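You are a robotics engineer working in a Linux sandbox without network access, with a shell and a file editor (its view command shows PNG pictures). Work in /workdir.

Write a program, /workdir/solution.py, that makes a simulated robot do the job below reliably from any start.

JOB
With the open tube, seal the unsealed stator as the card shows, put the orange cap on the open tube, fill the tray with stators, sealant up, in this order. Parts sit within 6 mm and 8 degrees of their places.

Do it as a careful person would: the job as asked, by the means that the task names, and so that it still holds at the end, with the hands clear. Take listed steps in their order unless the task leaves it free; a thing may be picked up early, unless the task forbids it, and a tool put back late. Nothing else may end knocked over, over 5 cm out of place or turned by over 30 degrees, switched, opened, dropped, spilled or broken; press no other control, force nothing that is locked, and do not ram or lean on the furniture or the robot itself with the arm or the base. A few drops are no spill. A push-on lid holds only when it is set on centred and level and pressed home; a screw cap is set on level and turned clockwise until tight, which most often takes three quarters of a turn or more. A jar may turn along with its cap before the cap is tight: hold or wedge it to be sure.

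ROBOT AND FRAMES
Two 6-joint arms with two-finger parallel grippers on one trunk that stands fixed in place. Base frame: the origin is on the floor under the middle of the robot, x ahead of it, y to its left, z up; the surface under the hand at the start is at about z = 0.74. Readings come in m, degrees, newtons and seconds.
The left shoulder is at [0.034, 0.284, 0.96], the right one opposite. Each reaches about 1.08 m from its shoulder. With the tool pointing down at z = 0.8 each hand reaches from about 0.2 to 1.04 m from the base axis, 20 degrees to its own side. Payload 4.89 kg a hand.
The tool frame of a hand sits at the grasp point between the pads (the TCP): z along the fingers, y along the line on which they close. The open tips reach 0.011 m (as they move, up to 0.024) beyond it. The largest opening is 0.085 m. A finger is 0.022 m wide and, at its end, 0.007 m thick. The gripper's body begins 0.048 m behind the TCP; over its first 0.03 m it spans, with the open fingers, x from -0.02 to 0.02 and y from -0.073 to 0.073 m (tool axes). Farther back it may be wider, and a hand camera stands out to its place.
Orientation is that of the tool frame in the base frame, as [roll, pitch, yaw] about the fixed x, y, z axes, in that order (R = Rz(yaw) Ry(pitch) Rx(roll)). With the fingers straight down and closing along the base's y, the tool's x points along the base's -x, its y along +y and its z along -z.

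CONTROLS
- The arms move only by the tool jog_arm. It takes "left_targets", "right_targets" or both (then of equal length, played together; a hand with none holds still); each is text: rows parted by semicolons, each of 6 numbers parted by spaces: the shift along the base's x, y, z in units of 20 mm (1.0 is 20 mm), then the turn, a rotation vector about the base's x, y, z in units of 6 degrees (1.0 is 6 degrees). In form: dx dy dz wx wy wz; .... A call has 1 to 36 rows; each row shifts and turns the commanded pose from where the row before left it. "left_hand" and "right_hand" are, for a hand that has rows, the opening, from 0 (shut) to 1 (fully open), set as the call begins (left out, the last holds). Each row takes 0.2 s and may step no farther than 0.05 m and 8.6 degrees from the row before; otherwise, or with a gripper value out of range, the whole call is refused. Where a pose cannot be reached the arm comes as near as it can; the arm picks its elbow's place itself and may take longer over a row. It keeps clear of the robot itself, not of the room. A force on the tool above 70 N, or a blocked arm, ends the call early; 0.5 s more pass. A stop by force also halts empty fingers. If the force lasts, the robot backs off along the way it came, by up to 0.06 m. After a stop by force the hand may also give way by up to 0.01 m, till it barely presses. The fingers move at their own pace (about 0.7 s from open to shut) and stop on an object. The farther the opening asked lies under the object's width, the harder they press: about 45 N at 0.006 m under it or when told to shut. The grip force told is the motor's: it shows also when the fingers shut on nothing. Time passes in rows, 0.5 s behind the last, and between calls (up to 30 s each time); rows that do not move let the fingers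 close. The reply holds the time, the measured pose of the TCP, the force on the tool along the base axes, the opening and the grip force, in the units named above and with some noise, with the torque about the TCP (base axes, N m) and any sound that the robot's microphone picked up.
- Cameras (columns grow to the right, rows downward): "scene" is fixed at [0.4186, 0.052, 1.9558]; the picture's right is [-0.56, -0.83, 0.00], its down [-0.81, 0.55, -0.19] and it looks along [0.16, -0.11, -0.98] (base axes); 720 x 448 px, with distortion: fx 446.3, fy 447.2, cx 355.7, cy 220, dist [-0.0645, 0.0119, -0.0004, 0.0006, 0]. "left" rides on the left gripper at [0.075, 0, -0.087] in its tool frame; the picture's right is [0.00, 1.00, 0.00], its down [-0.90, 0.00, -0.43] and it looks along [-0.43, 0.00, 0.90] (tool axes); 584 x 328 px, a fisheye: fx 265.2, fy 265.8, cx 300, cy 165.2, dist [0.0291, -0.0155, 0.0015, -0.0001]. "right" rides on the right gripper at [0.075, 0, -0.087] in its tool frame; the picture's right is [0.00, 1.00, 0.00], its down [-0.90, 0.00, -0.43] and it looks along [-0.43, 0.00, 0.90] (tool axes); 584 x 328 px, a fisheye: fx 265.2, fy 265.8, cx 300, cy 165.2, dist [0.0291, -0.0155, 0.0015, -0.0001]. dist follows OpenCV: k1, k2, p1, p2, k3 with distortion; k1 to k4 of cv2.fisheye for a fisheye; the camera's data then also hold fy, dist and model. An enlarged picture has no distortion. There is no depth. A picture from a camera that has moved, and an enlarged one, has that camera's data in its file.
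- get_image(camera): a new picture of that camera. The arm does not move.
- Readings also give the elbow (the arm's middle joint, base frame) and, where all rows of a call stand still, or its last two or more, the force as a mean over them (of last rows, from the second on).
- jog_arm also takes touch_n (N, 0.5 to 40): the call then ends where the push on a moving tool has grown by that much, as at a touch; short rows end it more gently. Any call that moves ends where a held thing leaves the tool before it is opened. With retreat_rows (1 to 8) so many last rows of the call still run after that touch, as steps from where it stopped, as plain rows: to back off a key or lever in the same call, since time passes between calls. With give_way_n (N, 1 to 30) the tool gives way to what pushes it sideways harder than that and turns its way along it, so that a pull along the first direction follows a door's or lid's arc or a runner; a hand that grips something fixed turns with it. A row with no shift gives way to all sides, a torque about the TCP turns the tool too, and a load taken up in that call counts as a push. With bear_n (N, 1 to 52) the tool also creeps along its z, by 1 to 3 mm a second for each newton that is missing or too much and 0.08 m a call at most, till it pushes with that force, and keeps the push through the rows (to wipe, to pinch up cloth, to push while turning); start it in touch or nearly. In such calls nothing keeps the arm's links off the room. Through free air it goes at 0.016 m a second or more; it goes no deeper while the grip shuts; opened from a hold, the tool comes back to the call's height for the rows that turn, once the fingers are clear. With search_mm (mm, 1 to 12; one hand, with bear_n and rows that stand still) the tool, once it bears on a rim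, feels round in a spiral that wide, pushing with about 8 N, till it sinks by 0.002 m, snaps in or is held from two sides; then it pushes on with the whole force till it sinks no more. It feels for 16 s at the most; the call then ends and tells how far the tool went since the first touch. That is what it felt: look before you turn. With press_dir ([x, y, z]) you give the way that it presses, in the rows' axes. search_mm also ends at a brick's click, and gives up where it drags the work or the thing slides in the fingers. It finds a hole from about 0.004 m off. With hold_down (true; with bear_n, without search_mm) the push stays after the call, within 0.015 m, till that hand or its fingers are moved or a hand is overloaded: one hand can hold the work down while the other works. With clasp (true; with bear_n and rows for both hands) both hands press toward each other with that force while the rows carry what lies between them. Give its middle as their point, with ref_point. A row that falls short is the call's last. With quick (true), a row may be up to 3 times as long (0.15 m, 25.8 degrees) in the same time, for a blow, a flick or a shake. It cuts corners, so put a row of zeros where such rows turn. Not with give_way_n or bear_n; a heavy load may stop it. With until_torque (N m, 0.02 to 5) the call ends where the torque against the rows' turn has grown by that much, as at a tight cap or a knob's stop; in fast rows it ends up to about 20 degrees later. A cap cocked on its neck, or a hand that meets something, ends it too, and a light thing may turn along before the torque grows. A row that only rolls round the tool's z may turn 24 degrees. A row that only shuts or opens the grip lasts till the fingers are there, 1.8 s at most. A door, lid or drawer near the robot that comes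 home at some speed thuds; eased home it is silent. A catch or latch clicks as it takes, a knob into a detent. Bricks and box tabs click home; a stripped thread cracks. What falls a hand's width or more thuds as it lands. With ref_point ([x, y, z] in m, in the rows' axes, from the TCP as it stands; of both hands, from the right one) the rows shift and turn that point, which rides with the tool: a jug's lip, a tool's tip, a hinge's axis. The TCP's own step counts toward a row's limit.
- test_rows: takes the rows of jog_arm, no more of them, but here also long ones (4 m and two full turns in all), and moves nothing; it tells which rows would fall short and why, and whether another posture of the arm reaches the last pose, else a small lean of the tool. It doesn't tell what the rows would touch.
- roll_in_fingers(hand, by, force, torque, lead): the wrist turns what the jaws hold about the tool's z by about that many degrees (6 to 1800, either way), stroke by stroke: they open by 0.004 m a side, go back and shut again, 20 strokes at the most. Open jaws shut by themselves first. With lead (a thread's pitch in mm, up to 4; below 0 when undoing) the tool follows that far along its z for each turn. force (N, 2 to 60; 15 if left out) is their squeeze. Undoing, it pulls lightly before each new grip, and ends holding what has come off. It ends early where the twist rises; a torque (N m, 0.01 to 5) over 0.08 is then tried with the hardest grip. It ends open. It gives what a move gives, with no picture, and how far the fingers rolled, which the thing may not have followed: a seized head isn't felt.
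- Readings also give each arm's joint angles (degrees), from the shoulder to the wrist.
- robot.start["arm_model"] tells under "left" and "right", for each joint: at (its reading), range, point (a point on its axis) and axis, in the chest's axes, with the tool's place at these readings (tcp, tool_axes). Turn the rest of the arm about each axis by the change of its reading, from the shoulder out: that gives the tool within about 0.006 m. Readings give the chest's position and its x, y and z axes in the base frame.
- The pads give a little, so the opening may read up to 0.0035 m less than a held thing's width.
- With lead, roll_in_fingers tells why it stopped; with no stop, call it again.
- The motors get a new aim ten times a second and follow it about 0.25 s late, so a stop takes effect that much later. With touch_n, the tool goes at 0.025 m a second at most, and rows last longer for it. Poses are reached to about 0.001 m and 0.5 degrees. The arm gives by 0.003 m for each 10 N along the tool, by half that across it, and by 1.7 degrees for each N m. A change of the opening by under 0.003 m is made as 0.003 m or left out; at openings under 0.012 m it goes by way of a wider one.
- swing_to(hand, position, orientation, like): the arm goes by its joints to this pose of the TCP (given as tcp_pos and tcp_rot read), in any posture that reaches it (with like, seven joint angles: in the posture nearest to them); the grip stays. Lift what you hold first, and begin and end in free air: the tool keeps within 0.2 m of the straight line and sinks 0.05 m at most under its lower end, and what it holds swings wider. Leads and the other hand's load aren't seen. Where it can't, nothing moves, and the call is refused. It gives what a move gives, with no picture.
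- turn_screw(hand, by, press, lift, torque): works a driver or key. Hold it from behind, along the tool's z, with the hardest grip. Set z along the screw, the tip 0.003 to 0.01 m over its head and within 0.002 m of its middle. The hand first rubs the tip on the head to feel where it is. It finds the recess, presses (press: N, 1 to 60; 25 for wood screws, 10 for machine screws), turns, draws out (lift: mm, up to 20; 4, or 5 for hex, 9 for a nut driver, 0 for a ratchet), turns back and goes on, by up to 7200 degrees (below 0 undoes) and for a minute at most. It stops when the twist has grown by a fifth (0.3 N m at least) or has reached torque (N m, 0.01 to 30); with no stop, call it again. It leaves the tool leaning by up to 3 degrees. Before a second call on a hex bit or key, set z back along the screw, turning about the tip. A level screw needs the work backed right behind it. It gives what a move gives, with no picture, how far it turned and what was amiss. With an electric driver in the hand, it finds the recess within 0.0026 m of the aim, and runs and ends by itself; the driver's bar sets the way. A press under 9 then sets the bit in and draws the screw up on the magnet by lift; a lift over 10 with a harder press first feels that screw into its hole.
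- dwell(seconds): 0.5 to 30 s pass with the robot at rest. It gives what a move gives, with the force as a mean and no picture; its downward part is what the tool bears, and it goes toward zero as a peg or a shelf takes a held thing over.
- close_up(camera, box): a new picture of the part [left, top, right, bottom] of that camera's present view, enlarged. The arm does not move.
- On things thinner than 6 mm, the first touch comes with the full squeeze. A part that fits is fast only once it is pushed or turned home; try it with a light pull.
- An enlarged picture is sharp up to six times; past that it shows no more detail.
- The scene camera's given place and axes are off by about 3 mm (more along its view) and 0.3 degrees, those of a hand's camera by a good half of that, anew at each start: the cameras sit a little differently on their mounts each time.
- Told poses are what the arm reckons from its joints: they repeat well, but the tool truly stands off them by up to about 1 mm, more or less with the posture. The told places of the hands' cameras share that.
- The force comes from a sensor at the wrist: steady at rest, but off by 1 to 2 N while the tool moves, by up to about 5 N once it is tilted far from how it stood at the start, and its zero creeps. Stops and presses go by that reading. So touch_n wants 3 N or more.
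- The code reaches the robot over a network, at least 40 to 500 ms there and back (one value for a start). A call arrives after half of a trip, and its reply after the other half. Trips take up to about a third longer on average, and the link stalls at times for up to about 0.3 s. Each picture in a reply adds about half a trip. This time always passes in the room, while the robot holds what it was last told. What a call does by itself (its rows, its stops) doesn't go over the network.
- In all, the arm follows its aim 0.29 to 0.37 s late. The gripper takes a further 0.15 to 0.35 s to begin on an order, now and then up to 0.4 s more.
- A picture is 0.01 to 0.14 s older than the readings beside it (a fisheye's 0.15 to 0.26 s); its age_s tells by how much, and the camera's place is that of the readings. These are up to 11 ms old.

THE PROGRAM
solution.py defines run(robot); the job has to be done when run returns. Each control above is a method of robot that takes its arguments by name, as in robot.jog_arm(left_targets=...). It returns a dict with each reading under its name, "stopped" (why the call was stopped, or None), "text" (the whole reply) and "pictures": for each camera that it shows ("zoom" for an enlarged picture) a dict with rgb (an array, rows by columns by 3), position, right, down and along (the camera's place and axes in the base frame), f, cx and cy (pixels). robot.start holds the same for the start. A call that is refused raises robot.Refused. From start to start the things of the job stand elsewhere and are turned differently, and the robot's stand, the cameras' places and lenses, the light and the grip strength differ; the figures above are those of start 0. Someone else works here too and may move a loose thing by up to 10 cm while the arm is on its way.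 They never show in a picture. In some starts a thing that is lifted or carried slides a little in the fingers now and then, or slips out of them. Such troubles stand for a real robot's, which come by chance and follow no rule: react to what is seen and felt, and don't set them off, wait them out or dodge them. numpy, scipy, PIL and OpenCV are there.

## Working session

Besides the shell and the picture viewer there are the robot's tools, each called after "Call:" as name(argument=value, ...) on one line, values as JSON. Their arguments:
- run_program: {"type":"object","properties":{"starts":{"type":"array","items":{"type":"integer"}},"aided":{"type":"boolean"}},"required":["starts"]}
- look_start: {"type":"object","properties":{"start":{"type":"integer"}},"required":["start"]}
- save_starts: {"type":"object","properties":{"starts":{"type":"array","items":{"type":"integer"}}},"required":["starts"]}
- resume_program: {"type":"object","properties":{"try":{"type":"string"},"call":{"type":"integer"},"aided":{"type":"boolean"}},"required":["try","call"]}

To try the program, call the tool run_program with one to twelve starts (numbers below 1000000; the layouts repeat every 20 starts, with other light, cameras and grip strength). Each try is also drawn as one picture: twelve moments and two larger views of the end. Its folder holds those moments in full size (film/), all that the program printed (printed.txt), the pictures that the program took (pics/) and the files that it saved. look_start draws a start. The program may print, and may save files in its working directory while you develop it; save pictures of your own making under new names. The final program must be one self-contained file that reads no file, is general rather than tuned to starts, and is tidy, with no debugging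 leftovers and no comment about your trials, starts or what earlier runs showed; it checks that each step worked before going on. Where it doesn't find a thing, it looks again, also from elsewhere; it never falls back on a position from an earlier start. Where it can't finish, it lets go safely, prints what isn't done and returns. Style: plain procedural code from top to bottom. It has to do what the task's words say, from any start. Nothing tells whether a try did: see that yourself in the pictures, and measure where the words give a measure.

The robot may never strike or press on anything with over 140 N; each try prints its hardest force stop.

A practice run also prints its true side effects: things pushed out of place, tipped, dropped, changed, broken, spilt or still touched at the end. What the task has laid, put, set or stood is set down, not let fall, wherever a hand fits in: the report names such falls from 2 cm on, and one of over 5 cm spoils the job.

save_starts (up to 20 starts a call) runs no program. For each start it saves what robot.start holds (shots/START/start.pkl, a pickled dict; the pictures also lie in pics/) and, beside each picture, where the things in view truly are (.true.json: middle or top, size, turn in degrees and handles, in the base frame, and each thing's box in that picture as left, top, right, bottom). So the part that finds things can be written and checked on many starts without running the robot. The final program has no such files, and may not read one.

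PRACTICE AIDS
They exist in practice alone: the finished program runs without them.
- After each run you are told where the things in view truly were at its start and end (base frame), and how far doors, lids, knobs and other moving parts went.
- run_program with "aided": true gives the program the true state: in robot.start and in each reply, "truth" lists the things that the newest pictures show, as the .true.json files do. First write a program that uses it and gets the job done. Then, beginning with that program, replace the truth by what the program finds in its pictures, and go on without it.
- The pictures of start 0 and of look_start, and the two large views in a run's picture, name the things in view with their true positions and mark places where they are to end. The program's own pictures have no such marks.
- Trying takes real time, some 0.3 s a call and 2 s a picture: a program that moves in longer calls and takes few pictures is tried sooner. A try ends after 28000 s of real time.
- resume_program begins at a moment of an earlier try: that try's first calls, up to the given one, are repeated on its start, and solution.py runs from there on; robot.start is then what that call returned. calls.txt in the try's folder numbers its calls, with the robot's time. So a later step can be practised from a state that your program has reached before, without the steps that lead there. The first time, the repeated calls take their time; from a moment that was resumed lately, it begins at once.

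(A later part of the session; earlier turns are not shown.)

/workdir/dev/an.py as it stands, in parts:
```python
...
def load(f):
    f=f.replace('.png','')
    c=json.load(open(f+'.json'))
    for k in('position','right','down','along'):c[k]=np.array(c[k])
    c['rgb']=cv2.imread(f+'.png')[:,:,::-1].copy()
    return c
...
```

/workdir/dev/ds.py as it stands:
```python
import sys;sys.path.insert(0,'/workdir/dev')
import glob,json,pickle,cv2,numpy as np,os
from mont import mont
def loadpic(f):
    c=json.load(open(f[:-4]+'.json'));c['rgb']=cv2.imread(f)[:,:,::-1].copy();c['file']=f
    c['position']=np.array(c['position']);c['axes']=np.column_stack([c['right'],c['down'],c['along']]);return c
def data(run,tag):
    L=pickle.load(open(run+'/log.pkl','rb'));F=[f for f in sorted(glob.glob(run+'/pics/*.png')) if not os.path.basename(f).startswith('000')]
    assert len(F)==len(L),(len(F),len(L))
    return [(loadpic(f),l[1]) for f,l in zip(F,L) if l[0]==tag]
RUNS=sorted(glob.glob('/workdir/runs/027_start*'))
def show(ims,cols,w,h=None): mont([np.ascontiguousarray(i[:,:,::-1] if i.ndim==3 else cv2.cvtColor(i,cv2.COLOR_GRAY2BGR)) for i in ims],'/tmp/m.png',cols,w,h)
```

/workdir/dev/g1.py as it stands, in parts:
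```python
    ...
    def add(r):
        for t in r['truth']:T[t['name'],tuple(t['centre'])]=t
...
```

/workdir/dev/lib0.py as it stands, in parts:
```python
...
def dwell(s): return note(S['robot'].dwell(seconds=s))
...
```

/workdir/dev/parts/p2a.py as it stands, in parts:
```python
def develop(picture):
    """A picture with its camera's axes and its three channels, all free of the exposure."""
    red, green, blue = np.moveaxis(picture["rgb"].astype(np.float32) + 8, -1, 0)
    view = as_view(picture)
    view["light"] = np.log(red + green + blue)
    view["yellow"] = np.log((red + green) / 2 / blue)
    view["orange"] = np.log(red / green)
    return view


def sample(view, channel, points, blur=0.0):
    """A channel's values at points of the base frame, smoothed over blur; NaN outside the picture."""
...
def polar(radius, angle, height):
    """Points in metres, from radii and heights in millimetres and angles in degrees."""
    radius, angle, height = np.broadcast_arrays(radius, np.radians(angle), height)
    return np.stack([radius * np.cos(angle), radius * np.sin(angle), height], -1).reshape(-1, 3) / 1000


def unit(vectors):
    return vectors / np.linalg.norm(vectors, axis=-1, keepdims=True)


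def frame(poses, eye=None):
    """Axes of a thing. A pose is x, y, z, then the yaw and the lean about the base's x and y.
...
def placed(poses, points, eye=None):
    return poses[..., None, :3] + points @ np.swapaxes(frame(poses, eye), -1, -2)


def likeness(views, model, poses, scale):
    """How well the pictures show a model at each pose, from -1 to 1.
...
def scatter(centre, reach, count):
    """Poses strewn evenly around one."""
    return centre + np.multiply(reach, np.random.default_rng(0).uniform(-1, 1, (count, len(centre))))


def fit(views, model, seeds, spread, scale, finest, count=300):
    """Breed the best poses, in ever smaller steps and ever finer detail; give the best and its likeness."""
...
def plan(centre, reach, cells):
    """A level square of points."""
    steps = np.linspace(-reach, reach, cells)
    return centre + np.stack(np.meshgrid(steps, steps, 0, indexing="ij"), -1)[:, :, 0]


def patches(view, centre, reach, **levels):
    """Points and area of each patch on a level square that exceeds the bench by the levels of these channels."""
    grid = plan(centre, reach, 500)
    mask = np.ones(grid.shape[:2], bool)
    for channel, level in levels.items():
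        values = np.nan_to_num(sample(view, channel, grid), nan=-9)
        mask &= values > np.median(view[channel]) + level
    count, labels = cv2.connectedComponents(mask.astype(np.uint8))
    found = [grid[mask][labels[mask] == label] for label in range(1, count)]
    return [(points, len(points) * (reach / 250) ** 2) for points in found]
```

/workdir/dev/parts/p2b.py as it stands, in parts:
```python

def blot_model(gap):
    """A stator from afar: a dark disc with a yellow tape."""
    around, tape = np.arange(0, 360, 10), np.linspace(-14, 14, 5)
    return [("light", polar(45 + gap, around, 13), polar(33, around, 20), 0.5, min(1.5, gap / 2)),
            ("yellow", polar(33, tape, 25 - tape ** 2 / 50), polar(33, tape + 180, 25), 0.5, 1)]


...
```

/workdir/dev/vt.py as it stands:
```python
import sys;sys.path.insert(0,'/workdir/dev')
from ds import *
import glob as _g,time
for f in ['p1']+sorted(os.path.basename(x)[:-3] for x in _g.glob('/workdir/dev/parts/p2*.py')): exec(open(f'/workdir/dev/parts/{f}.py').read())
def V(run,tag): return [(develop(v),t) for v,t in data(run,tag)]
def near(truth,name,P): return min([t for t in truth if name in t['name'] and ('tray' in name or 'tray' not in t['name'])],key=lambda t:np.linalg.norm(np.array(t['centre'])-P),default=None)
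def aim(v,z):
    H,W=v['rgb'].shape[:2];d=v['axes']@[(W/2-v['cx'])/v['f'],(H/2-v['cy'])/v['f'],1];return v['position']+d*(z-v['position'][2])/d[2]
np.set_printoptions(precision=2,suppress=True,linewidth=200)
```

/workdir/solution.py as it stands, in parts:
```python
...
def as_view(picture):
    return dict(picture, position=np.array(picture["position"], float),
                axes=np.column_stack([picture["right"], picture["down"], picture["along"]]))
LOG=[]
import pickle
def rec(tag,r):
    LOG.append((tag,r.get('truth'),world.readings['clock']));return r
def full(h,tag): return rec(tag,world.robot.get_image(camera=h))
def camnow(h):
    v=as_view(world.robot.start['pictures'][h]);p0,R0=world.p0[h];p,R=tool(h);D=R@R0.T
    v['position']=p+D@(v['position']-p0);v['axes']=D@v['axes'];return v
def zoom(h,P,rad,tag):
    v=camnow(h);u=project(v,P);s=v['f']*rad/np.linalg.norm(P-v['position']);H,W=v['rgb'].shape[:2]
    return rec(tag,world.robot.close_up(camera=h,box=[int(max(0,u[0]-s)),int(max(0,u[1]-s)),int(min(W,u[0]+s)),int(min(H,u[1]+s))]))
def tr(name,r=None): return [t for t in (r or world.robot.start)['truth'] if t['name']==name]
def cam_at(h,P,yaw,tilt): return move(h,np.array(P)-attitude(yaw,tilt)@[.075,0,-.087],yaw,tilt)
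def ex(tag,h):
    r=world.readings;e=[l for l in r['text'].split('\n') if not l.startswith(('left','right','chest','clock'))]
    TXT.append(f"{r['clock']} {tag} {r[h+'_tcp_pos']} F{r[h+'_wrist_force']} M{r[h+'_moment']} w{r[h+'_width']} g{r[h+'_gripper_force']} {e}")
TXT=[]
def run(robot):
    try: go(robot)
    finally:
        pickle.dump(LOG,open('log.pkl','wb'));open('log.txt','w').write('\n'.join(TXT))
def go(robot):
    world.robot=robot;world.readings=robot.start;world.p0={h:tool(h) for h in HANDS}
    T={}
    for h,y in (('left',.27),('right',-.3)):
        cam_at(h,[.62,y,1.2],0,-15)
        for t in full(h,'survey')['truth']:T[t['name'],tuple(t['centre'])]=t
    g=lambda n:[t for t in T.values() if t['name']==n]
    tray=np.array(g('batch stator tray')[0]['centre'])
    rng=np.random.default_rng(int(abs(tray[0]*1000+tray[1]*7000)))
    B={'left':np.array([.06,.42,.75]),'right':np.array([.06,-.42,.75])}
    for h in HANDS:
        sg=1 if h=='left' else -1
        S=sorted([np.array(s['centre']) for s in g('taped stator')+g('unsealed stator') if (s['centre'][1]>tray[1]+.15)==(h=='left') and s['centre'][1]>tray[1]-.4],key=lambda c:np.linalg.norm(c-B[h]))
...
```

```bash
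cd /workdir; cat > dev/parts/p1.py <<'EOF'
"""Seal the bare stator's eight joints, cap the tube, and fill the tray with twelve stators."""
from types import SimpleNamespace

import cv2
import numpy as np
from scipy.spatial.transform import Rotation

UP = np.array([0.0, 0.0, 1.0])
STILL = "0 0 0 0 0 0"
OPEN = 0.085
BASES = {"left": np.array([0.06, 0.42]), "right": np.array([0.06, -0.42])}
MOUNT = np.array([0.075, 0.0, -0.087])  # a hand's camera in its tool frame
TABLE = 0.74
TRAY = np.array([0.1905, 0.2305, 0.02])  # half length, half width and height of the rim
POCKETS = np.array([[x, y, 0.001] for x in (-0.12, 0, 0.12) for y in (-0.165, -0.055, 0.055, 0.165)])
# The card's red spots: radius (mm), angle from the tape, and the height (mm) at which a bead takes.
JOINTS = [(20.6, -33.9, 24.5), (20.6, 38.8, 24.5), (20.6, 60.8, 24.5), (22.0, 140.5, 22.2),
          (22.6, 160.0, 22.6), (22.0, 183.3, 22.2), (22.6, 204.8, 22.6), (22.0, 228.0, 22.2)]

world = SimpleNamespace()


# Geometry

def heading(angle):
    return np.array([np.cos(np.radians(angle)), np.sin(np.radians(angle)), 0.0])


def bearing(vector):
    return np.degrees(np.arctan2(vector[1], vector[0]))


def wrap(angle, around=0.0):
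    return around + (angle - around + 180) % 360 - 180


def apart(one, other):
    """Distance as seen from above."""
    return np.linalg.norm(np.asarray(one)[..., :2] - np.asarray(other)[..., :2], axis=-1)


def at_height(place, height):
    return np.r_[place[:2], height]


def attitude(yaw, tilt):
    """Tool axes: fingers down and leaning toward the bearing yaw by tilt, with the camera behind them."""
    return Rotation.from_euler("ZY", [yaw, 180 - tilt], degrees=True).as_matrix()


# Arms

def reading(hand, name):
    return np.array(world.readings[f"{hand}_{name}"], float)


def tool(hand):
    axes = Rotation.from_euler("xyz", reading(hand, "tcp_rot"), degrees=True).as_matrix()
    return reading(hand, "tcp_pos"), axes


def stance(hand):
    """Yaw and tilt of the tool; the yaw counts whole turns of the wrist."""
    axes, joints = tool(hand)[1], reading(hand, "joint angles")
    twist = joints[6] - joints[0] if hand == "left" else joints[0] - joints[6]
    yaw = wrap(bearing(axes[:, 1]) - 90, twist)
    return yaw, np.degrees(np.arctan2(axes[:, 2] @ heading(yaw), -axes[2, 2]))


def holds(hand):
    return reading(hand, "gripper_force") > 2.5 and reading(hand, "width") > 0.005


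def jog(hand, rows, opening=None, **guards):
    """Play the rows; tell whether they ran to their end."""
    if opening is not None:
        guards[f"{hand}_hand"] = float(np.clip(opening / OPEN, 0, 1))
    world.readings = world.robot.jog_arm(**{f"{hand}_targets": ";".join(rows)}, **guards)
    return not world.readings["stopped"]


def row(shift, turn=(0.0, 0.0, 0.0)):
    return " ".join(f"{value:.5f}" for value in np.r_[np.divide(shift, 0.02), np.degrees(turn) / 6])


def move(hand, place, yaw=None, tilt=None, opening=None, step=0.04, **guards):
    """Take the TCP straight to a place and let it settle; tell whether it got there."""
    start, axes = tool(hand)
    first = np.array(stance(hand))
    last = np.array([first[0] if yaw is None else yaw, first[1] if tilt is None else tilt])
    count = int(max(np.linalg.norm(place - start) / step, np.linalg.norm(last - first) / 7)) + 1
    rows = []
    for share in np.linspace(0, 1, count + 1)[1:]:
        following = attitude(*(first + share * (last - first)))
        rows.append(row((place - start) / count, Rotation.from_matrix(following @ axes.T).as_rotvec()))
        axes = following
    rows += [STILL] * 2
    ran = all(jog(hand, rows[i:i + 36], opening, **guards) for i in range(0, len(rows), 36))
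    return ran and np.linalg.norm(tool(hand)[0] - place) < 0.005


def lower(hand, place, force=4):
    """Go the last bit slowly, stopping at a touch."""
    return move(hand, place, step=0.005, touch_n=force)


def rise(hand, height):
    tcp = tool(hand)[0]
    return tcp[2] > height or move(hand, at_height(tcp, height))


def grip(hand, opening):
    jog(hand, [STILL], opening)


def pause(seconds):
    world.readings = world.robot.dwell(seconds=seconds)


def park(hand):
    rise(hand, TABLE + 0.13)
    move(hand, np.array([0.42, 0.5 if hand == "left" else world.wall + 0.27, TABLE + 0.34]), 0, 0, OPEN)


# Pictures

def project(view, points):
    """Pixels at which a picture shows points of the base frame."""
    x, y, z = np.moveaxis((points - view["position"]) @ view["axes"], -1, 0)
    radius = np.hypot(x, y) + 1e-12
    if view.get("model") == "fisheye":
        angle = np.arctan2(radius, z)
        scale = angle * np.polyval([*view["dist"][::-1], 1], angle ** 2) / radius
    else:
        scale = 1 / np.maximum(z, 1e-6)
    return np.stack([view["f"] * x * scale + view["cx"], view.get("fy", view["f"]) * y * scale + view["cy"]], -1)
EOF
python3 - <<'EOF'
import re
p='/workdir/dev/parts/p2a.py';s=open(p).read()
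s=s.replace('''    view = as_view(picture)
    view["light"] = np.log(red + green + blue)
    view["yellow"] = np.log((red + green) / 2 / blue)
    view["orange"] = np.log(red / green)
    return view
''','''    return dict(picture, position=np.array(picture["position"], float),
                axes=np.column_stack([picture["right"], picture["down"], picture["along"]]),
                light=np.log(red + green + blue), yellow=np.log((red + green) / 2 / blue), orange=np.log(red / green))


def photo(hand, place=None, radius=None):
    """A picture from a hand's camera, whole or enlarged around a place."""
    tcp, axes = tool(hand)
    if place is None:
        picture = world.robot.get_image(camera=hand)["pictures"][hand]
    else:
        lens, local = world.lens[hand], (place - tcp) @ axes
        half = np.clip(lens["f"] * radius / np.linalg.norm(local - MOUNT), 24, 150)
        middle = np.clip(project(lens, local), half, np.subtract(lens["light"].shape[::-1], half))
        box = [int(edge) for edge in np.r_[middle - half, middle + half]]
        picture = world.robot.close_up(camera=hand, box=box)["pictures"]["zoom"]
    view = develop(picture)
    view["position"] += axes @ world.mount_error[hand]
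    return view


def look_down(hand, spot, tilt=-25):
    """A wide view from high over a spot."""
    sideways = (-0.1, 0.55) if hand == "left" else (world.wall + 0.25, 0.05)
    eye = np.array([np.clip(spot[0], 0.42, 0.76), np.clip(spot[1], *sideways), TABLE + 0.43])
    rise(hand, TABLE + 0.12)
    move(hand, eye - attitude(0, tilt) @ MOUNT, 0, tilt)
    return photo(hand)


def outlooks(hand, spot):
    """Wide views of a spot, each from somewhere else."""
    for shift in ((0.05, 0), (0.2, 0.08), (-0.05, -0.15), (-0.05, 0.18), (0.25, -0.18), (0.3, 0.25)):
        yield look_down(hand, spot[:2] + shift)
''')
s=s[:s.index('def patches')]+'''def patches(view, centre, reach, level):
    """Points and area of each patch on a level square that is yellower than the bench by that much."""
    grid = plan(centre, reach, 500)
    mask = np.nan_to_num(sample(view, "yellow", grid), nan=-9) > np.median(view["yellow"]) + level
    count, labels = cv2.connectedComponents(mask.astype(np.uint8))
    points, labels = grid[mask], labels[mask]
    return [(points[labels == label], np.sum(labels == label) * (reach / 250) ** 2) for label in range(1, count)]
'''
open(p,'w').write(s)
p='/workdir/dev/parts/p2b.py';s=open(p).read()
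s=s.replace('\n\ndef blot_model','\n\n# What the things look like; gap is the fineness of detail in millimetres\n\ndef blot_model',1)
open(p,'w').write(s)
EOF
cat > dev/parts/p2c.py <<'EOF'


# Finding things in pictures

def fit_stator(view, guess, reach, rise=0.0, lean=0.0):
    """The pose of the stator near a guess, and its likeness."""
    seeds = scatter(np.r_[guess[:3], 0, 0, 0], [reach, reach, rise, 180, lean, lean], 20000 if lean else 4000)
    spread = np.array([0.003, 0.003, min(rise, 0.005), 15, min(lean, 8), min(lean, 8)])
    pose, _ = fit([view], stator_model, seeds, spread, 0.003, 0.0003, 600)
    return fit([view], stator_model, pose, spread / 4, 0.0005, 0.0003)


def free_fit(view, pose):
    """A stator's pose refined in all six of its freedoms, and its likeness."""
    return fit([view], stator_model, pose, [0.001, 0.001, 0.003, 2, 3, 3], 0.001, 0.0003)


def hub(pose):
    return placed(pose, 0.021 * UP[None])[0]


def lean(pose):
    return np.hypot(pose[4], pose[5])


def bare_joints(view, pose):
    """How many of a stator's joints still shine."""
    around = plan(np.zeros(3), 0.001, 5).reshape(-1, 3)
    radii, angles, _ = np.transpose(JOINTS)
    joints = sample(view, "light", placed(pose, polar(radii, angles, 22.5))[:, None] + around)
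    plastic = sample(view, "light", placed(pose, polar(23, [85, 95, 245, 255], 21))[:, None] + around)
    return np.sum(np.median(joints, 1) > np.median(plastic) + 0.7)


def fit_tray(view, guess):
    seeds = scatter(np.r_[guess[:2], TABLE, 0, 0, 0], [0.16, 0.16, 0, 30, 0, 0], 10000)
    return fit([view], tray_model, seeds, [0.01, 0.01, 0, 3, 0, 0], 0.015, 0.0015)


def yellow_spots(view, level):
    found = patches(view, at_height(view["position"], TABLE + 0.02), 0.45, level)
    return [points.mean(0) for points, area in found if 30e-6 < area < 1200e-6]


def spot_stators(view):
    """Places in a wide view where a tape may belong to a stator, each with its likeness."""
    found = []
    for tape in yellow_spots(view, 0.7):
        seeds = [np.r_[at_height(tape - 0.033 * heading(yaw), TABLE), yaw, 0, 0] for yaw in range(0, 360, 10)]
        pose, score = fit([view], blot_model, seeds, [0.004, 0.004, 0, 8, 0, 0], 0.005, 0.004, 60)
        found.append((pose[:3], score))
    return found


def lying(tip, yaw):
    """The pose of a tube on the bench with its tail toward yaw."""
    return np.r_[at_height(tip, TABLE + 0.0195), heading(yaw) - 0.105 * UP]


def spot_tube(view, guess):
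    """The pose of the lying tube in a wide view, sought by the yellow word on its band and around a guess."""
    seeds = [lying(word - 0.13 * heading(yaw), yaw) for word in yellow_spots(view, 0.25) for yaw in range(0, 360, 3)]
    seeds += [lying(pose, pose[2]) for pose in scatter(np.r_[guess[:2], 0], [0.1, 0.1, 180], 20000)]
    return fit([view], tube_model, seeds[:32000], [0.004, 0.004, 0, 0.03, 0.03, 0], 0.004, 0.0015, 600)


def spot_caps(view, guess, reach):
    """The points of each orange patch that has a cap's size, the nearest to the guess first."""
    found = [points for points, area in patches(view, at_height(guess, TABLE + 0.01), reach, 0.5)
             if 70e-6 < area < 900e-6
             and 0.26 < np.median(sample(view, "orange", points[:, None])) - np.median(view["orange"]) < 0.6]
    return sorted(found, key=lambda points: apart(points.mean(0), guess))


def spot_wall(view):
    """The y at which the bench ends at the wall on the right, and how clearly the colour changes there."""
    below = view["position"] + 0.25 * view["axes"][:, 2]
    grid = plan(at_height(below - [0, 0.35, 0], TABLE), 0.3, 301)[75:-75]
    steps = 0.0
    for channel in ("yellow", "orange"):
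        values = sample(view, channel, grid, 0.002)
        steps = steps + np.abs(np.median(np.nan_to_num(values[:, 6:] - values[:, :-6]), 0))
    return grid[0, 3 + np.argmax(steps), 1], steps.max()


def bead_volume(view, pose):
    """Cubic millimetres of the round bead at the nozzle's tip."""
    radii, sinks, sides = (values.reshape(-1, 1) for values in np.meshgrid(
        np.arange(0.8, 4, 0.04), np.linspace(-0.5, 1.5, 21), np.linspace(-0.4, 0.4, 5)))
    arc = np.radians(np.linspace(-100, 100, 21))
    brightness = []
    for reach in (radii + 0.15, radii - 0.15):
        across, along = sides + reach * np.sin(arc), radii * (sinks - 1) - reach * np.cos(arc)
        points = placed(pose, polar(across, 90, along), view["position"]).reshape(len(radii), -1, 3)
        brightness.append(sample(view, "light", points, 0.00005))
    best = np.argmax(np.mean(np.minimum(np.nan_to_num(brightness[0] - brightness[1]), 0.6), 1))
    return 4.19 * radii[best, 0] ** 3
EOF
cat > dev/parts/p3a.py <<'EOF'


# Getting to know the place

def get_bearings(robot):
    """Note how the cameras sit on the hands, and find the wall, the tray and the row of things before it."""
    world.robot, world.readings = robot, robot.start
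    world.lens, world.mount_error, world.seated = {}, {}, set()
    for hand in BASES:
        view, (tcp, axes) = develop(robot.start["pictures"][hand]), tool(hand)
        world.lens[hand] = dict(view, position=(view["position"] - tcp) @ axes, axes=axes.T @ view["axes"])
        world.mount_error[hand] = np.zeros(3)
    world.wall, clearness = spot_wall(develop(robot.start["pictures"]["right"]))
    for tilt in (-10, -25):
        if clearness < 0.05:
            move("right", tool("right")[0] + 0.04 * UP, 0, tilt)
            world.wall, clearness = spot_wall(photo("right"))
    if clearness < 0.05:
        raise RuntimeError("the end of the bench was not found")
    world.tray = np.r_[(tool("left")[0] + tool("right")[0]) / 2, 0, 0, 0]
    park("left")
    see_tray("right")


def see_tray(hand):
    """Find where the tray stands now; give the wide view."""
    side = 1 if hand == "left" else -1
    for shift in ((-0.08, 0.1), (-0.08, 0.1), (0, 0), (-0.16, 0.04), (0.06, 0.16), (-0.1, -0.1)):
        guess = world.tray
        view = look_down(hand, guess[:2] + np.multiply(shift, [1, side]), -12)
        pose, score = fit_tray(view, guess)
        if score > 0.27:
            world.tray = pose
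            if apart(pose, guess) < 0.06:
                return view
    raise RuntimeError("the tray was not found")


def on_tray(place, margin):
    return np.all(np.abs((place - world.tray[:3]) @ frame(world.tray))[:2] < TRAY[:2] + margin)


def strain(hand, place, yaw, tilt):
    """How ill a stance suits a place: by the arm's reach and twist, the wall, and the card behind the tray."""
    axes = attitude(yaw, tilt)
    wrist = place - 0.242 * axes[:, 2]
    reach, outward = apart(wrist, BASES[hand]), bearing(wrist[:2] - BASES[hand])
    way = outward - np.degrees(np.arcsin(min(0.134 / reach, 1)))
    forearm = wrist + 0.19 * heading(way - 90) - 0.1 * heading(way)
    rightmost = min(forearm[1], (place + axes @ MOUNT)[1] - 0.02)
    excess = [reach - 0.88, 3 * (world.wall + 0.025 - rightmost), wrist[0] - world.tray[0] - 0.16,
              (abs(yaw - outward) - 135) / 500, (tilt - 20) / 200]
    return 1000 * np.maximum(excess, 0).sum() + abs(tilt) + tilt / 10 + abs(yaw - outward) / 30


def pocket_stance(hand, pocket, tilt):
    """Strain, yaw and lowest TCP height for a pocket; fingers go deeper where they lie toward other pockets."""
    options = []
    for turn in (-90, 0, 90):
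        roomy = abs(POCKETS[pocket, 0 if turn else 1]) < 0.1
        yaw, height = world.tray[3] + turn, TABLE + (0.0365 if roomy else 0.0435) + 0.00017 * abs(tilt)
        options.append((strain(hand, placed(world.tray, POCKETS)[pocket], yaw, tilt) + 5 * (not roomy), yaw, height))
    return min(options)


def plan_grasp(hand, pose, others=(), pocket=None):
    """Yaw and tilt for taking a stator, and the tilt at which the hand will then hold it level."""
    normal = frame(pose)[:, 2] if lean(pose) > 8 else UP
    yaws = (bearing(normal), bearing(-normal)) if lean(pose) > 8 else range(-135, 136, 15)
    skews = {skew: abs(skew) if pocket is None else pocket_stance(hand, pocket, skew)[0] for skew in range(-33, 25, 3)}
    options = []
    for yaw in yaws:
        square = np.degrees(np.arctan2(-normal @ heading(yaw), normal[2]))
        crowding = 0.0
        for finger in hub(pose) + np.outer([-0.047, 0.047], heading(yaw + 90)):
            crowding += sum(2000 * max(0, 0.058 - apart(finger, other)) for other in others)
            crowding += 10 * sum(on_tray(finger, margin) for margin in (0.005, 0.012, 0.02))
        options += [(strain(hand, hub(pose), yaw, square + skew) + cost + crowding, yaw, square + skew, skew)
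                    for skew, cost in skews.items()]
    return min(options)[1:]


def inspect(hand, place, others=(), pocket=None):
    """Hover over a stator and look closely; give its pose and the picture, or None for a pose."""
    pose = np.r_[at_height(place, TABLE), 0, 0, 0]
    for _ in range(3):
        yaw, tilt, _ = plan_grasp(hand, pose, others, pocket)
        move(hand, hub(pose) - 0.11 * attitude(yaw, tilt)[:, 2], yaw, tilt, OPEN)
        view, guess = photo(hand, hub(pose), 0.075), pose
        pose, score = fit_stator(view, at_height(guess, TABLE), 0.03)
        if score < 0.57:
            raised = fit_stator(view, at_height(guess, TABLE + 0.025), 0.035, 0.025, 50)
            pose, score = max(free_fit(view, pose), raised, key=lambda found: found[1])
        if score > 0.5 and apart(hub(pose), hub(guess)) < 0.02 and apart(pose[4:], guess[4:]) < 10:
            return pose, view
        if score < 0.28:
            break
    return None, view


def find_stator(guess, wanted):
    """With the right hand, the pose of the stator nearest to a guess whose close picture is as wanted."""
    tried = []
    for view in outlooks("right", guess):
        places = [place for place, score in spot_stators(view) if score > 0.45 and apart(place, guess) < 0.25]
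        for place in sorted(places, key=lambda place: apart(place, guess)):
            if all(apart(place, other) > 0.02 for other in tried):
                pose, close = inspect("right", place)
                if pose is not None and wanted(close, pose):
                    return pose
                if pose is not None:
                    tried.append(pose)
    raise RuntimeError("the unsealed stator was not found")


def calibrate(hand, pose):
    """Correct a camera's place on its hand by three looks at a stator on the bench; tell whether they agree."""
    equations, targets = [], []
    for yaw in (-90, 0, 90):
        move(hand, hub(pose) + 0.11 * UP, yaw, 0)
        view = photo(hand, hub(pose), 0.05)
        found, score = free_fit(view, fit_stator(view, pose, 0.01)[0])
        if score < 0.5:
            return False
        equations.append(np.hstack([tool(hand)[1], -np.eye(3)[:, :2]]))
        targets.append((TABLE + 0.021) * UP - hub(found))
    equations, targets = np.vstack(equations), np.concatenate(targets)
    solution = np.linalg.lstsq(equations, targets, rcond=None)[0]
    if np.abs(equations @ solution - targets).max() > 0.002:
        return False
    world.mount_error[hand] += solution[:3]
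    pose[:2] = solution[3:]
    return True


def find_unsealed():
    """Find the stator with bare joints, and calibrate both cameras on it."""
    pose, waiting = world.tray - [0.28, 0, 0, 0, 0, 0], ["right", "left"]
    for _ in range(4):
        pose = find_stator(pose, lambda view, found: bare_joints(view, found) >= 3)
        if "right" in waiting and calibrate("right", pose):
            waiting.remove("right")
        park("right")
        if "right" not in waiting and calibrate("left", pose):
            return pose
        park("left")
    raise RuntimeError("the cameras could not be calibrated")
EOF
cat > dev/parts/p3b.py <<'EOF'


# The tube

def nozzle():
    """The pose of the tube in the left hand: its tip, and the way to its tail."""
    tcp, axes = tool("left")
    return np.r_[tcp + axes @ world.held[:3], axes @ world.held[3:]]


def note_nozzle(pose):
    tcp, axes = tool("left")
    world.held = np.r_[(pose[:3] - tcp) @ axes, unit(pose[3:]) @ axes]


def point_nozzle(tip, yaw, elevation, **how):
    """Take the held tube's tip to a place, with its tail toward yaw and its nozzle raised by the elevation."""
    tilt = np.degrees(np.arctan2(-world.held[3], -world.held[5])) - 90 - elevation
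    return move("left", tip - attitude(yaw, tilt) @ world.held[:3], yaw, tilt, **how) and holds("left")


def find_tube():
    """The pose of the tube on the bench, from close by."""
    for view in outlooks("left", world.tube):
        pose, score = spot_tube(view, world.tube)
        if score < 0.4:
            continue
        middle = pose[:3] + 0.075 * pose[3:]
        move("left", at_height(middle, TABLE + 0.16), wrap(bearing(pose[3:]), -15), 0, 0.045)
        seeds = scatter(lying(pose, bearing(pose[3:])), [0.015, 0.015, 0, 0.15, 0.15, 0], 4000)
        pose, score = fit([photo("left", middle, 0.09)], tube_model, seeds, [0.002, 0.002, 0, 0.02, 0.02, 0],
                          0.002, 0.0005)
        if score > 0.42:
            return lying(pose, bearing(pose[3:]))
    raise RuntimeError("the tube was not found")


def pinch_tube():
    """Close on the tube just firmly enough to carry it without any flow; tell whether that worked."""
    for _ in range(4):
        grip("left", world.hold)
        force = np.mean([(pause(0.5), reading("left", "gripper_force"))[1] for _ in range(3)])
        if 5.5 < force < 8.3:
            return True
        world.hold = np.clip(world.hold + np.clip((force - 6.8) / 3000, -0.001, 0.002), 0.024, 0.03)
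        grip("left", 0.036)
    return False


def take_tube(tilt):
    """Take the tube by its body with the left hand at this tilt, and lift it."""
    for _ in range(5):
        world.tube = find_tube()
        if world.tube_home is None:
            world.tube_home = world.tube
        yaw = wrap(bearing(world.tube[3:]), -15)
        body = at_height(world.tube[:3] + 0.08 * world.tube[3:], TABLE + 0.011)
        tcp = body - (0.0145 + max(0, tilt) / 1e4) * attitude(yaw, tilt)[:, 2] + max(0, -tilt) / 1.2e4 * UP
        if move("left", tcp + 0.04 * UP, yaw, tilt) and lower("left", tcp):
            view = photo("left", world.tube[:3] + 0.02 * world.tube[3:], 0.04)
            seeds = scatter(world.tube, [0.006, 0.006, 0, 0.05, 0.05, 0], 1000)
            pose, score = fit([view], nozzle_model, seeds, [0.001, 0.001, 0, 0.01, 0.01, 0], 0.001, 0.0003)
            if score > 0.3 and apart(pose, world.tube) < 0.005 and pinch_tube():
                note_nozzle(pose)
                if rise("left", tcp[2] + 0.035) and holds("left"):
                    return
        grip("left", 0.045)
    raise RuntimeError("the tube could not be taken")


def lay_tube():
    """Lay the held tube where it was at first; tell whether it stayed in the hand until then."""
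    tip, yaw = world.tube_home[:3], wrap(bearing(world.tube_home[3:]), -15)
    carried = rise("left", tool("left")[0][2] + 0.02) and point_nozzle(tip + 0.03 * UP, yaw, 6)
    if carried:
        point_nozzle(tip, yaw, 6, step=0.004, touch_n=3)
    world.tube = nozzle()
    grip("left", 0.045)
    rise("left", TABLE + 0.12)
    return carried


def see_nozzle(shift=0.0):
    """Measure the held nozzle with both cameras, the right one's place mended by a shift; tell whether it shows."""
    guess = nozzle()
    views = [photo(hand, guess[:3] + 0.02 * guess[3:], 0.035) for hand in BASES]
    views[1]["position"] += shift
    seeds = scatter(guess, [0.008, 0.008, 0.008, 0.15, 0.15, 0.15], 10000)
    pose, score = fit(views, nozzle_model, seeds, [0.001, 0.001, 0.001, 0.02, 0.02, 0.02], 0.002, 0.0002, 600)
    if score > 0.3:
        note_nozzle(pose)
    return score > 0.3


# Sealing

def bead():
    return bead_volume(photo("left", nozzle()[:3], 0.012), nozzle())


def draw_bead():
    """Squeeze the tube in pulses until a bead that is enough for one joint hangs at its tip."""
    volume = bead()
    for _ in range(12):
        if volume > 22 or not holds("left"):
            break
        grip("left", world.hold - world.squeeze)
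        force = reading("left", "gripper_force")
        grip("left", world.hold)
        before, volume = volume, bead()
        if volume - before < 12 and force < 16:
            world.squeeze += 0.0006
    return volume > 22


def seal_joints(stator, bare):
    """Put a bead on each joint in the list and strike it off; stop early if the stator or the tube has moved."""
    eye = hub(stator) + 0.233 * (UP - heading(120))
    move("right", eye - attitude(120, 20) @ MOUNT, 120, 20)
    clear = [world.tube_home[:3] + run * world.tube_home[3:] for run in np.arange(0, 0.17, 0.01)]
    station = at_height(min(clear, key=lambda place: abs(apart(place, stator) - 0.1)), TABLE + 0.04)
    if not (point_nozzle(station, 30, -56) and see_nozzle() and point_nozzle(hub(stator) + 0.02 * UP, 30, -56)):
        return
    sightings = [fit_stator(photo(hand, hub(stator), 0.045), stator, 0.015) for hand in BASES]
    if min(score for _, score in sightings) < 0.35:
        return
    (stator, _), (witnessed, _) = sightings
    shift, misses = (stator - witnessed)[:3], 0
    if not point_nozzle(station, 30, -56):
        return
    while bare and misses < 4:
        if not (draw_bead() and see_nozzle(shift)):
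            return
        joint = placed(stator, polar(*JOINTS[bare[0]]))[0] - 0.0007 * misses * UP
        if not point_nozzle(joint + 0.012 * UP, 30, -56):
            return
        found, score = fit_stator(photo("right", hub(stator), 0.045), witnessed, 0.01)
        if score < 0.2 or apart(found, witnessed) > 0.001 or abs(wrap(found[3] - witnessed[3])) > 3:
            return
        point_nozzle(joint, 30, -56, step=0.004)
        pause(3)
        if not (point_nozzle(joint + 0.018 * UP, 30, -56) and point_nozzle(station, 30, -56)):
            return
        misses = 0 if bead() < 12 else misses + 1
        if not misses:
            bare.pop(0)


def seal_stator():
    stator = find_unsealed()
    world.tube, world.tube_home = stator[:3] + [0, 0.12, 0], None
    world.hold, world.squeeze = 0.0276, 0.0031
    bare = list(range(len(JOINTS)))
    for _ in range(6):
        if not holds("left"):
            park("right")
            take_tube(-40)
        seal_joints(stator, bare)
        world.tube = nozzle()
        if holds("left"):
            rise("left", tool("left")[0][2] + 0.01)
            lay_tube()
        park("left")
        stator = find_stator(stator, lambda view, found: True)
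        if not bare:
            world.stator = stator
            return
    raise RuntimeError(f"{len(bare)} joints are still bare")
EOF
cat > dev/parts/p3c.py <<'EOF'


# Capping

def find_cap():
    """The middle of the cap on the bench, and the way from there to its mouth."""
    for view in outlooks("right", world.cap):
        for points in spot_caps(view, world.cap, 0.4)[:2]:
            place = points.mean(0)
            for _ in range(3):
                move("right", at_height(place, TABLE + 0.22) - attitude(0, -15) @ MOUNT, 0, -15, 0.04)
                found = spot_caps(photo("right", place, 0.06), place, 0.05)
                if not found:
                    break
                before, place = place, found[0].mean(0)
                if apart(before, place) < 0.015:
                    spans, ways = np.linalg.eigh(np.cov(found[0].T))
                    runs = (found[0] - place) @ ways[:, 2]
                    if spans[2] < 4 * spans[1]:
                        return place, -UP
                    return place, -np.sign(np.mean(runs ** 3)) * ways[:, 2]
    raise RuntimeError("the cap was not found")


def take_cap():
    """Take the cap with the right hand; give the yaw and tilt that hold its mouth down, and the mouth's place."""
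    for _ in range(5):
        world.cap, mouthward = find_cap()
        if mouthward[2] < -0.5:
            yaw, tilt, upright = 90, 0, 0
            tcp, mouth = at_height(world.cap, TABLE + 0.035), at_height(world.cap, TABLE)
        else:
            yaw, tilt, upright = bearing(-mouthward), -35, 55
            mouth = at_height(world.cap + 0.0175 * mouthward, TABLE + 0.007)
            tcp = at_height(mouth - 0.026 * mouthward, TABLE + 0.012) - 0.017 * attitude(yaw, tilt)[:, 2]
        if move("right", tcp + 0.035 * UP, yaw, tilt) and lower("right", tcp):
            grip("right", 0.006)
            tcp, axes = tool("right")
            if holds("right") and reading("right", "width") < 0.016 and rise("right", tcp[2] + 0.045):
                return 90, upright, (mouth - tcp) @ axes
        grip("right", 0.04)
    raise RuntimeError("the cap could not be taken")


def fit_cap(views, guess, reach):
    seeds = scatter(guess, [reach, reach, reach, 0.15, 0.15, 0], 5000)
    return fit(views, cap_model, seeds, [0.001, 0.001, 0.001, 0.02, 0.02, 0], 0.002, 0.0003)


def cap_depth():
    """How far down the upright nozzle the cap's mouth lies, or None if the cap is not on it."""
    pose = nozzle()
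    view = photo("left", pose[:3] + 0.025 * pose[3:], 0.04)
    depths = np.arange(0.01, 0.05, 0.0001)
    scores = likeness([view], cap_model, np.array([np.r_[pose[:3] + depth * pose[3:], -pose[3:]] for depth in depths]),
                      0.0005)
    return depths[np.argmax(scores)] if scores.max() > 0.25 else None


def stand_tube():
    """Stand the held tube on its tail; tell whether it stands."""
    top = at_height(world.tube_home[:3] + 0.085 * world.tube_home[3:], TABLE + 0.172)
    if not (rise("left", TABLE + 0.09) and point_nozzle(top + 0.02 * UP, 50, 90)):
        return False
    point_nozzle(top - 0.006 * UP, 50, 90, step=0.003, touch_n=3)
    return holds("left")


def slip_cap_on():
    """Bring the cap over the upright nozzle, line them up by both cameras, and slide it on."""
    yaw, tilt, mouth = take_cap()
    offset, tip = attitude(yaw, tilt) @ mouth, nozzle()[:3]
    beside, above = tip - [0, 0.1, 0], tip + 0.018 * UP
    route = [at_height(beside, TABLE + 0.05), at_height(beside, above[2]), above - [0, 0.025, 0]]
    if not (all(move("right", place - offset, yaw, tilt) for place in route) and see_nozzle()):
        return
    for _ in range(4):
        tip = nozzle()[:3]
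        if not move("right", tip + 0.012 * UP - offset, yaw, tilt):
            return
        tcp = tool("right")[0]
        pose, score = fit_cap([photo(hand, tcp + offset + 0.01 * UP, 0.03) for hand in BASES],
                              np.r_[tcp + offset, UP], 0.006)
        if score < 0.25:
            return
        offset = pose[:3] - tcp
        if apart(pose, tip) < 0.0015:
            lower("right", tip + 0.036 * nozzle()[3:] - offset, 3)
            if (tool("right")[0] + offset)[2] < tip[2] - 0.02:
                grip("right", 0.035)
                rise("right", tip[2] + 0.05)
            return


def press_cap():
    """Press on the cap with shut fingertips while the bench backs the tube; tell whether it clicked."""
    contact = nozzle()[:3] + 0.026 * UP
    move("right", contact + 0.022 * UP, 90, 0)
    grip("right", 0)
    lower("right", contact - 0.006 * UP)
    clicked = False
    for _ in range(14):
        jog("right", [row(-0.001 * UP)] * 2)
        clicked = clicked or "snap" in world.readings["text"]
        if clicked or reading("right", "wrist_force")[2] > 48:
            break
    rise("right", contact[2] + 0.04)
    return clicked


def cap_tube():
    world.cap = world.stator[:3] - [0, 0.13, 0]
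    for _ in range(5):
        if not holds("left"):
            park("right")
            take_tube(10)
            if not stand_tube():
                world.tube = nozzle()
                continue
        if cap_depth() is None:
            slip_cap_on()
        if cap_depth() is not None and not holds("right") and press_cap():
            park("right")
            lay_tube()
            park("left")
            return
    raise RuntimeError("the cap did not click home")
EOF
cat > dev/parts/p3d.py <<'EOF'


# Filling the tray

def pocket_of(pose):
    """The pocket in which a stator is seated, or None."""
    gaps = apart(placed(world.tray, POCKETS), pose)
    return int(np.argmin(gaps)) if gaps.min() < 0.01 and pose[2] < TABLE + 0.005 and lean(pose) < 5 else None


def next_pocket(hand):
    """The free pocket that this hand reaches best as against the other."""
    other = "left" if hand == "right" else "right"
    pockets = placed(world.tray, POCKETS)
    costs = apart(pockets, BASES[hand]) ** 8 - apart(pockets, BASES[other]) ** 8
    return min(set(range(len(POCKETS))) - world.seated, key=lambda pocket: costs[pocket])


def next_stator(hand, duds):
    """A stator for this hand that is not yet seated, strays on the tray first; and the places of those around it."""
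    side = 1 if hand == "left" else -1
    for shift in (None, (-0.15, 0.35), (0.1, 0.35), (-0.2, 0)):
        view = see_tray(hand) if shift is None else look_down(hand, world.tray[:2] + np.multiply(shift, [1, side]))
        filled = placed(world.tray, POCKETS)[list(world.seated)]
        found = [(place, score) for place, score in spot_stators(view) if np.all(apart(filled, place) > 0.025)]
        sure = [place for place, score in found if score > 0.48]
        strays = [place for place, _ in found if on_tray(place, -0.01)]
        loose = [place for place in sure if side * (place[1] - world.tray[1] - 0.1) > 0]
        loose.sort(key=lambda place: apart(place, world.tray))
        for place in strays + loose:
            if apart(place, BASES[hand]) < 1 and all(apart(place, dud) > 0.02 for dud in duds):
                return place, [other for other in sure if apart(other, place) > 0.05]
    return None, []


def take_stator(hand, pose, yaw, tilt):
    """Grip a stator by its rim and lift it clear of the tray; tell whether it is held."""
    along = attitude(yaw, tilt)[:, 2]
    tcp = hub(pose) - 0.009 * along
    if move(hand, tcp - 0.028 * along, yaw, tilt):
        lower(hand, tcp, 5)
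        if np.linalg.norm(tool(hand)[0] - tcp) < 0.008:
            grip(hand, 0.072)
            if holds(hand) and reading(hand, "width") > 0.076:
                return rise(hand, max(TABLE + 0.077, tcp[2] + 0.025 + lean(pose) / 1500)) and holds(hand)
    return False


def seat_stator(hand, pose, pocket, tilt):
    """Carry the held stator, whose pose is given in the tool frame, to a pocket and set it down there."""
    centre, across = pose
    for _ in range(4):
        _, yaw, lowest = pocket_stance(hand, pocket, tilt)
        axes, target = attitude(yaw, tilt), placed(world.tray, POCKETS)[pocket]
        if not move(hand, at_height(target - axes @ centre, max(tool(hand)[0][2], TABLE + 0.077)), yaw, tilt):
            return
        tcp, axes = tool(hand)
        guess = np.r_[tcp + axes @ centre - 0.021 * UP, bearing(axes @ across), 0, 0]
        view = photo(hand, hub(guess), 0.06)
        found, score = fit([view], stator_model, scatter(guess, [0.008, 0.008, 0.005, 15, 15, 15], 5000),
                           [0.001, 0.001, 0.002, 3, 3, 3], 0.002, 0.0003, 600)
        found = found if score > 0.45 else guess
        centre = (hub(found) - tcp) @ axes
        if lean(found) > 8:
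            tilt += np.degrees(np.arcsin(frame(found)[:, 2] @ heading(yaw)))
            continue
        shift = target - found[:3]
        move(hand, at_height(tcp + shift, tcp[2] + shift[2] + 0.04))
        lower(hand, at_height(tcp + shift, max(lowest, tcp[2] + shift[2] + 0.002)))
        if not holds(hand):
            return
        if (tool(hand)[0] + axes @ centre)[2] - 0.021 < target[2] + 0.017:
            grip(hand, 0.083)
            rise(hand, TABLE + 0.13)
            view = photo(hand, target + 0.02 * UP, 0.06)
            found, score = free_fit(view, fit_stator(view, target, 0.01)[0])
            if score > 0.5 and pocket_of(found) == pocket:
                world.seated.add(pocket)
            return
        see_tray(hand)
    raise RuntimeError("a stator would not go into its pocket")


def fill_with(hand):
    """Seat every stator that this hand can find."""
    duds = []
    for _ in range(20):
        place, others = next_stator(hand, duds) if len(world.seated) < len(POCKETS) else (None, [])
        if place is None:
            break
        pocket = next_pocket(hand)
        pose, _ = inspect(hand, place, others, pocket)
        if pose is None:
            duds.append(place)
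        elif pocket_of(pose) is not None:
            world.seated.add(pocket_of(pose))
        else:
            yaw, tilt, level = plan_grasp(hand, pose, others, pocket)
            if take_stator(hand, pose, yaw, tilt):
                axes = attitude(yaw, tilt)
                seat_stator(hand, (0.009 * UP, frame(pose)[:, 0] @ axes), pocket, level)
            if pocket not in world.seated:
                near = apart(placed(world.tray, POCKETS), tool(hand)[0]) < 0.1
                world.seated -= set(np.flatnonzero(near))
                grip(hand, OPEN)
    park(hand)


def fill_tray():
    for hand in ("left", "right") * 3:
        fill_with(hand)
        if len(world.seated) == len(POCKETS):
            return
    raise RuntimeError(f"only {len(world.seated)} stators are seated")


# The job

def let_go():
    """Set down whatever a hand still holds, and take both hands away."""
    for hand in ("right", "left"):
        if holds(hand):
            lower(hand, at_height(tool(hand)[0], TABLE + 0.025), 3)
            grip(hand, OPEN)
        park(hand)


def run(robot):
    steps = [("sealing the stator", seal_stator), ("capping the tube", cap_tube), ("filling the tray", fill_tray)]
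    try:
        get_bearings(robot)
        while steps:
            steps[0][1]()
            steps.pop(0)
    except (RuntimeError, robot.Refused) as trouble:
        print(f"Not done: {', '.join(name for name, _ in steps)} ({trouble}).")
        let_go()
EOF
cat > dev/trace.py <<'EOF'


# ---- dev trace
import time as _time, functools as _ft, traceback as _tb
np.set_printoptions(precision=4, suppress=True, linewidth=200, legacy='1.25')
_L = []; _N = [0, 0]
def _fmt(x):
    if isinstance(x, dict): return 'view'
    if isinstance(x, (tuple, list)): return '(' + ','.join(_fmt(v) for v in x[:6]) + ')'
    if isinstance(x, (float, np.floating)): return '%.4g' % x
    if callable(x): return x.__name__
    if isinstance(x, np.ndarray) and x.size > 8: return 'arr'
    return str(x)
def _log(s): _L.append('%6.1f #%d %s%s' % (world.readings['clock'] if hasattr(world, 'readings') else 0, _N[1], ' ' * _N[0], s))
def _wrapf(name, enter=False):
    f = globals()[name]
    @_ft.wraps(f)
    def g(*a, **k):
        if enter: _log('> %s %s' % (name, _fmt(a))); _N[0] += 1
        try: r = f(*a, **k)
        finally:
            if enter: _N[0] -= 1
        if name == 'fit':
            if a[1] is not blot_model and not (a[1] is stator_model and a[4] == 0.003): _log('fit %s %s' % (a[1].__name__, _fmt(r)))
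        elif name == 'move':
            h = a[0]; e = (tool(h)[0] - a[1]) * 1000
            _log('move %s %s %s err %s F%s w%.4f g%.1f%s' % (h[0], a[1].round(4), np.round(stance(h)), e.round(1), reading(h, 'wrist_force'), reading(h, 'width'), reading(h, 'gripper_force'), '' if r else ' FAIL'))
        elif name == 'grip':
            h = a[0]; _log('grip %s %.4f w%.4f g%.1f' % (h[0], a[1], reading(h, 'width'), reading(h, 'gripper_force')))
        elif name == 'jog':
            e = [l[:110] for l in world.readings['text'].split('\n') if not l.startswith(('left', 'right', 'chest', 'clock', 'hardest', 'stops so'))]
            if e: _log('NOTE %s' % e)
        else: _log('< %s %s' % (name, _fmt(r)))
        return r
    globals()[name] = g
for _n in 'fit move grip jog plan_grasp bare_joints bead_volume spot_wall cap_depth pocket_of'.split(): _wrapf(_n)
for _n in 'see_tray inspect find_stator calibrate find_tube take_tube lay_tube see_nozzle draw_bead seal_joints find_cap take_cap stand_tube slip_cap_on press_cap next_stator take_stator seat_stator fill_with seal_stator cap_tube fill_tray'.split(): _wrapf(_n, True)
class _Count:
    def __init__(s, r): s.r = r
    def __getattr__(s, n):
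        f = getattr(s.r, n)
        if n in ('start', 'Refused'): return f
        def g(*a, **k):
            _N[1] += 1; return f(*a, **k)
        return g
_run = run
def run(robot):
    try: _run(_Count(robot))
    except BaseException: _L.append(_tb.format_exc()); raise
    finally:
        _log('mount %s' % getattr(world, 'mount_error', None)); open('log.txt', 'w').write('\n'.join(_L) + '\n')
EOF
cat > dev/build.sh <<'EOF'
#!/bin/sh
cd /workdir; cat dev/parts/p1.py dev/parts/p2?.py dev/parts/p3?.py "$@" > solution.py; python3 -c "import ast;ast.parse(open('solution.py').read())"; wc -l solution.py
EOF
chmod +x dev/build.sh; dev/build.sh dev/trace.py; cat > /tmp/t1.py <<'EOF'
exec(open('/workdir/dev/vt.py').read())
out=[]
for k in range(20):
    s=pickle.load(open(f'shots/{k}/start.pkl','rb'));v=develop(s['pictures']['right'])
    T=[t for f in glob.glob(f'shots/{k}/pics/*.true.json') for t in (lambda j:j if isinstance(j,list) else j.get('things',j))(json.load(open(f)))]
    tr=near(T,'tray',0)['centre'];w,st=spot_wall(v);g=(np.array(s['right_tcp_pos'])+s['left_tcp_pos'])/2
    out.append(f"{k}: {w-tr[1]:.3f} {st:.2f} {(g-tr)[:2]}")
print(*out,sep=' | ')
EOF
python3 /tmp/t1.py
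```

```text
1049 solution.py
0: -0.613 0.13 [-0.07  0.03] | 1: -0.606 0.13 [-0.22  0.02] | 2: -0.613 0.12 [-0.08  0.04] | 3: -0.616 0.13 [-0.17  0.01] | 4: -0.610 0.12 [-0.03  0.02] | 5: -0.612 0.10 [-0.13  0.12] | 6: -0.604 0.11 [-0.12  0.06] | 7: -0.616 0.13 [-0.02  0.06] | 8: -0.608 0.12 [-0.22  0.04] | 9: -0.615 0.12 [-0.14  0.03] | 10: -0.618 0.12 [-0.19  0.1 ] | 11: -0.610 0.12 [-0.13  0.02] | 12: -0.619 0.13 [-0.18  0.04] | 13: -0.614 0.12 [-0.09  0.  ] | 14: -0.608 0.13 [0.02 0.08] | 15: -0.612 0.13 [-0.15  0.06] | 16: -0.617 0.12 [-0.08  0.01] | 17: -0.622 0.11 [-0.19  0.02] | 18: -0.612 0.14 [-0.19  0.04] | 19: -0.613 0.13 [-0.1   0.04]
```

```bash
cd /workdir; sed -i 's|world.tray = np.r_\[(tool("left")\[0\] + tool("right")\[0\]) / 2, 0, 0, 0\]|world.tray = np.r_[(tool("left")[0] + tool("right")[0]) / 2 + [0.1, 0, 0], 0, 0, 0]|' dev/parts/p3a.py; dev/build.sh dev/trace.py
```

```text
1049 solution.py
```

Call:
run_program(starts=[0])

```text
start 0: the program ran to its end; ended at 744 s after 445 calls; force stops 0; side effects: batch tube broken; harm booked: stray ml (test bench, law seal: unset to 0.2576); picture: runs/029_start0/film.png
truly, at the start (base frame, m): open tube middle [0.429, -0.012, 0.75], turned -92.0 degrees; unsealed stator middle [0.441, -0.189, 0.753], turned -22.0 degrees; taped stator middle [0.517, 0.164, 0.753], turned 3.0 degrees; taped stator middle [0.658, 0.178, 0.753], turned -105.0 degrees; taped stator middle [0.843, 0.174, 0.753], turned 89.0 degrees; taped stator middle [0.452, 0.286, 0.753], turned -117.0 degrees; taped stator middle [0.585, 0.366, 0.753], turned -1.0 degrees; taped stator middle [0.854, 0.331, 0.753], turned 65.0 degrees; taped stator middle [0.455, -0.439, 0.753], turned -119.0 degrees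; taped stator middle [0.648, -0.455, 0.753], turned 0.0 degrees; taped stator middle [0.778, -0.485, 0.753], turned -63.0 degrees; taped stator middle [0.442, -0.596, 0.753], turned -85.0 degrees; taped stator middle [0.601, -0.616, 0.753], turned 15.0 degrees; orange cap middle [0.396, -0.318, 0.76], turned -96.0 degrees; batch stator tray middle [0.71, -0.13, 0.758], turned 0.0 degrees
truly, at the end (base frame, m): open tube middle [0.379, -0.069, 0.75], turned 45.0 degrees; unsealed stator middle [0.441, -0.189, 0.753], turned -22.0 degrees; taped stator middle [0.517, 0.164, 0.753], turned 3.0 degrees; taped stator middle [0.658, 0.178, 0.753], turned -105.0 degrees; taped stator middle [0.843, 0.174, 0.753], turned 89.0 degrees; taped stator middle [0.452, 0.286, 0.753], turned -117.0 degrees; taped stator middle [0.585, 0.366, 0.753], turned -1.0 degrees; taped stator middle [0.854, 0.331, 0.753], turned 65.0 degrees; taped stator middle [0.455, -0.439, 0.753], turned -119.0 degrees; taped stator middle [0.648, -0.455, 0.753], turned 0.0 degrees; taped stator middle [0.778, -0.485, 0.753], turned -63.0 degrees; taped stator middle [0.442, -0.596, 0.753], turned -85.0 degrees; taped stator middle [0.601, -0.616, 0.753], turned 15.0 degrees; yellow plug middle [0.435, 0.53, 0.746], turned 90.0 degrees; green plug middle [0.5, 0.54, 0.746], turned 90.0 degrees; white plug middle [0.565, 0.53, 0.746], turned 90.0 degrees
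Not done: capping the tube, filling the tray (the cap was not found).
```

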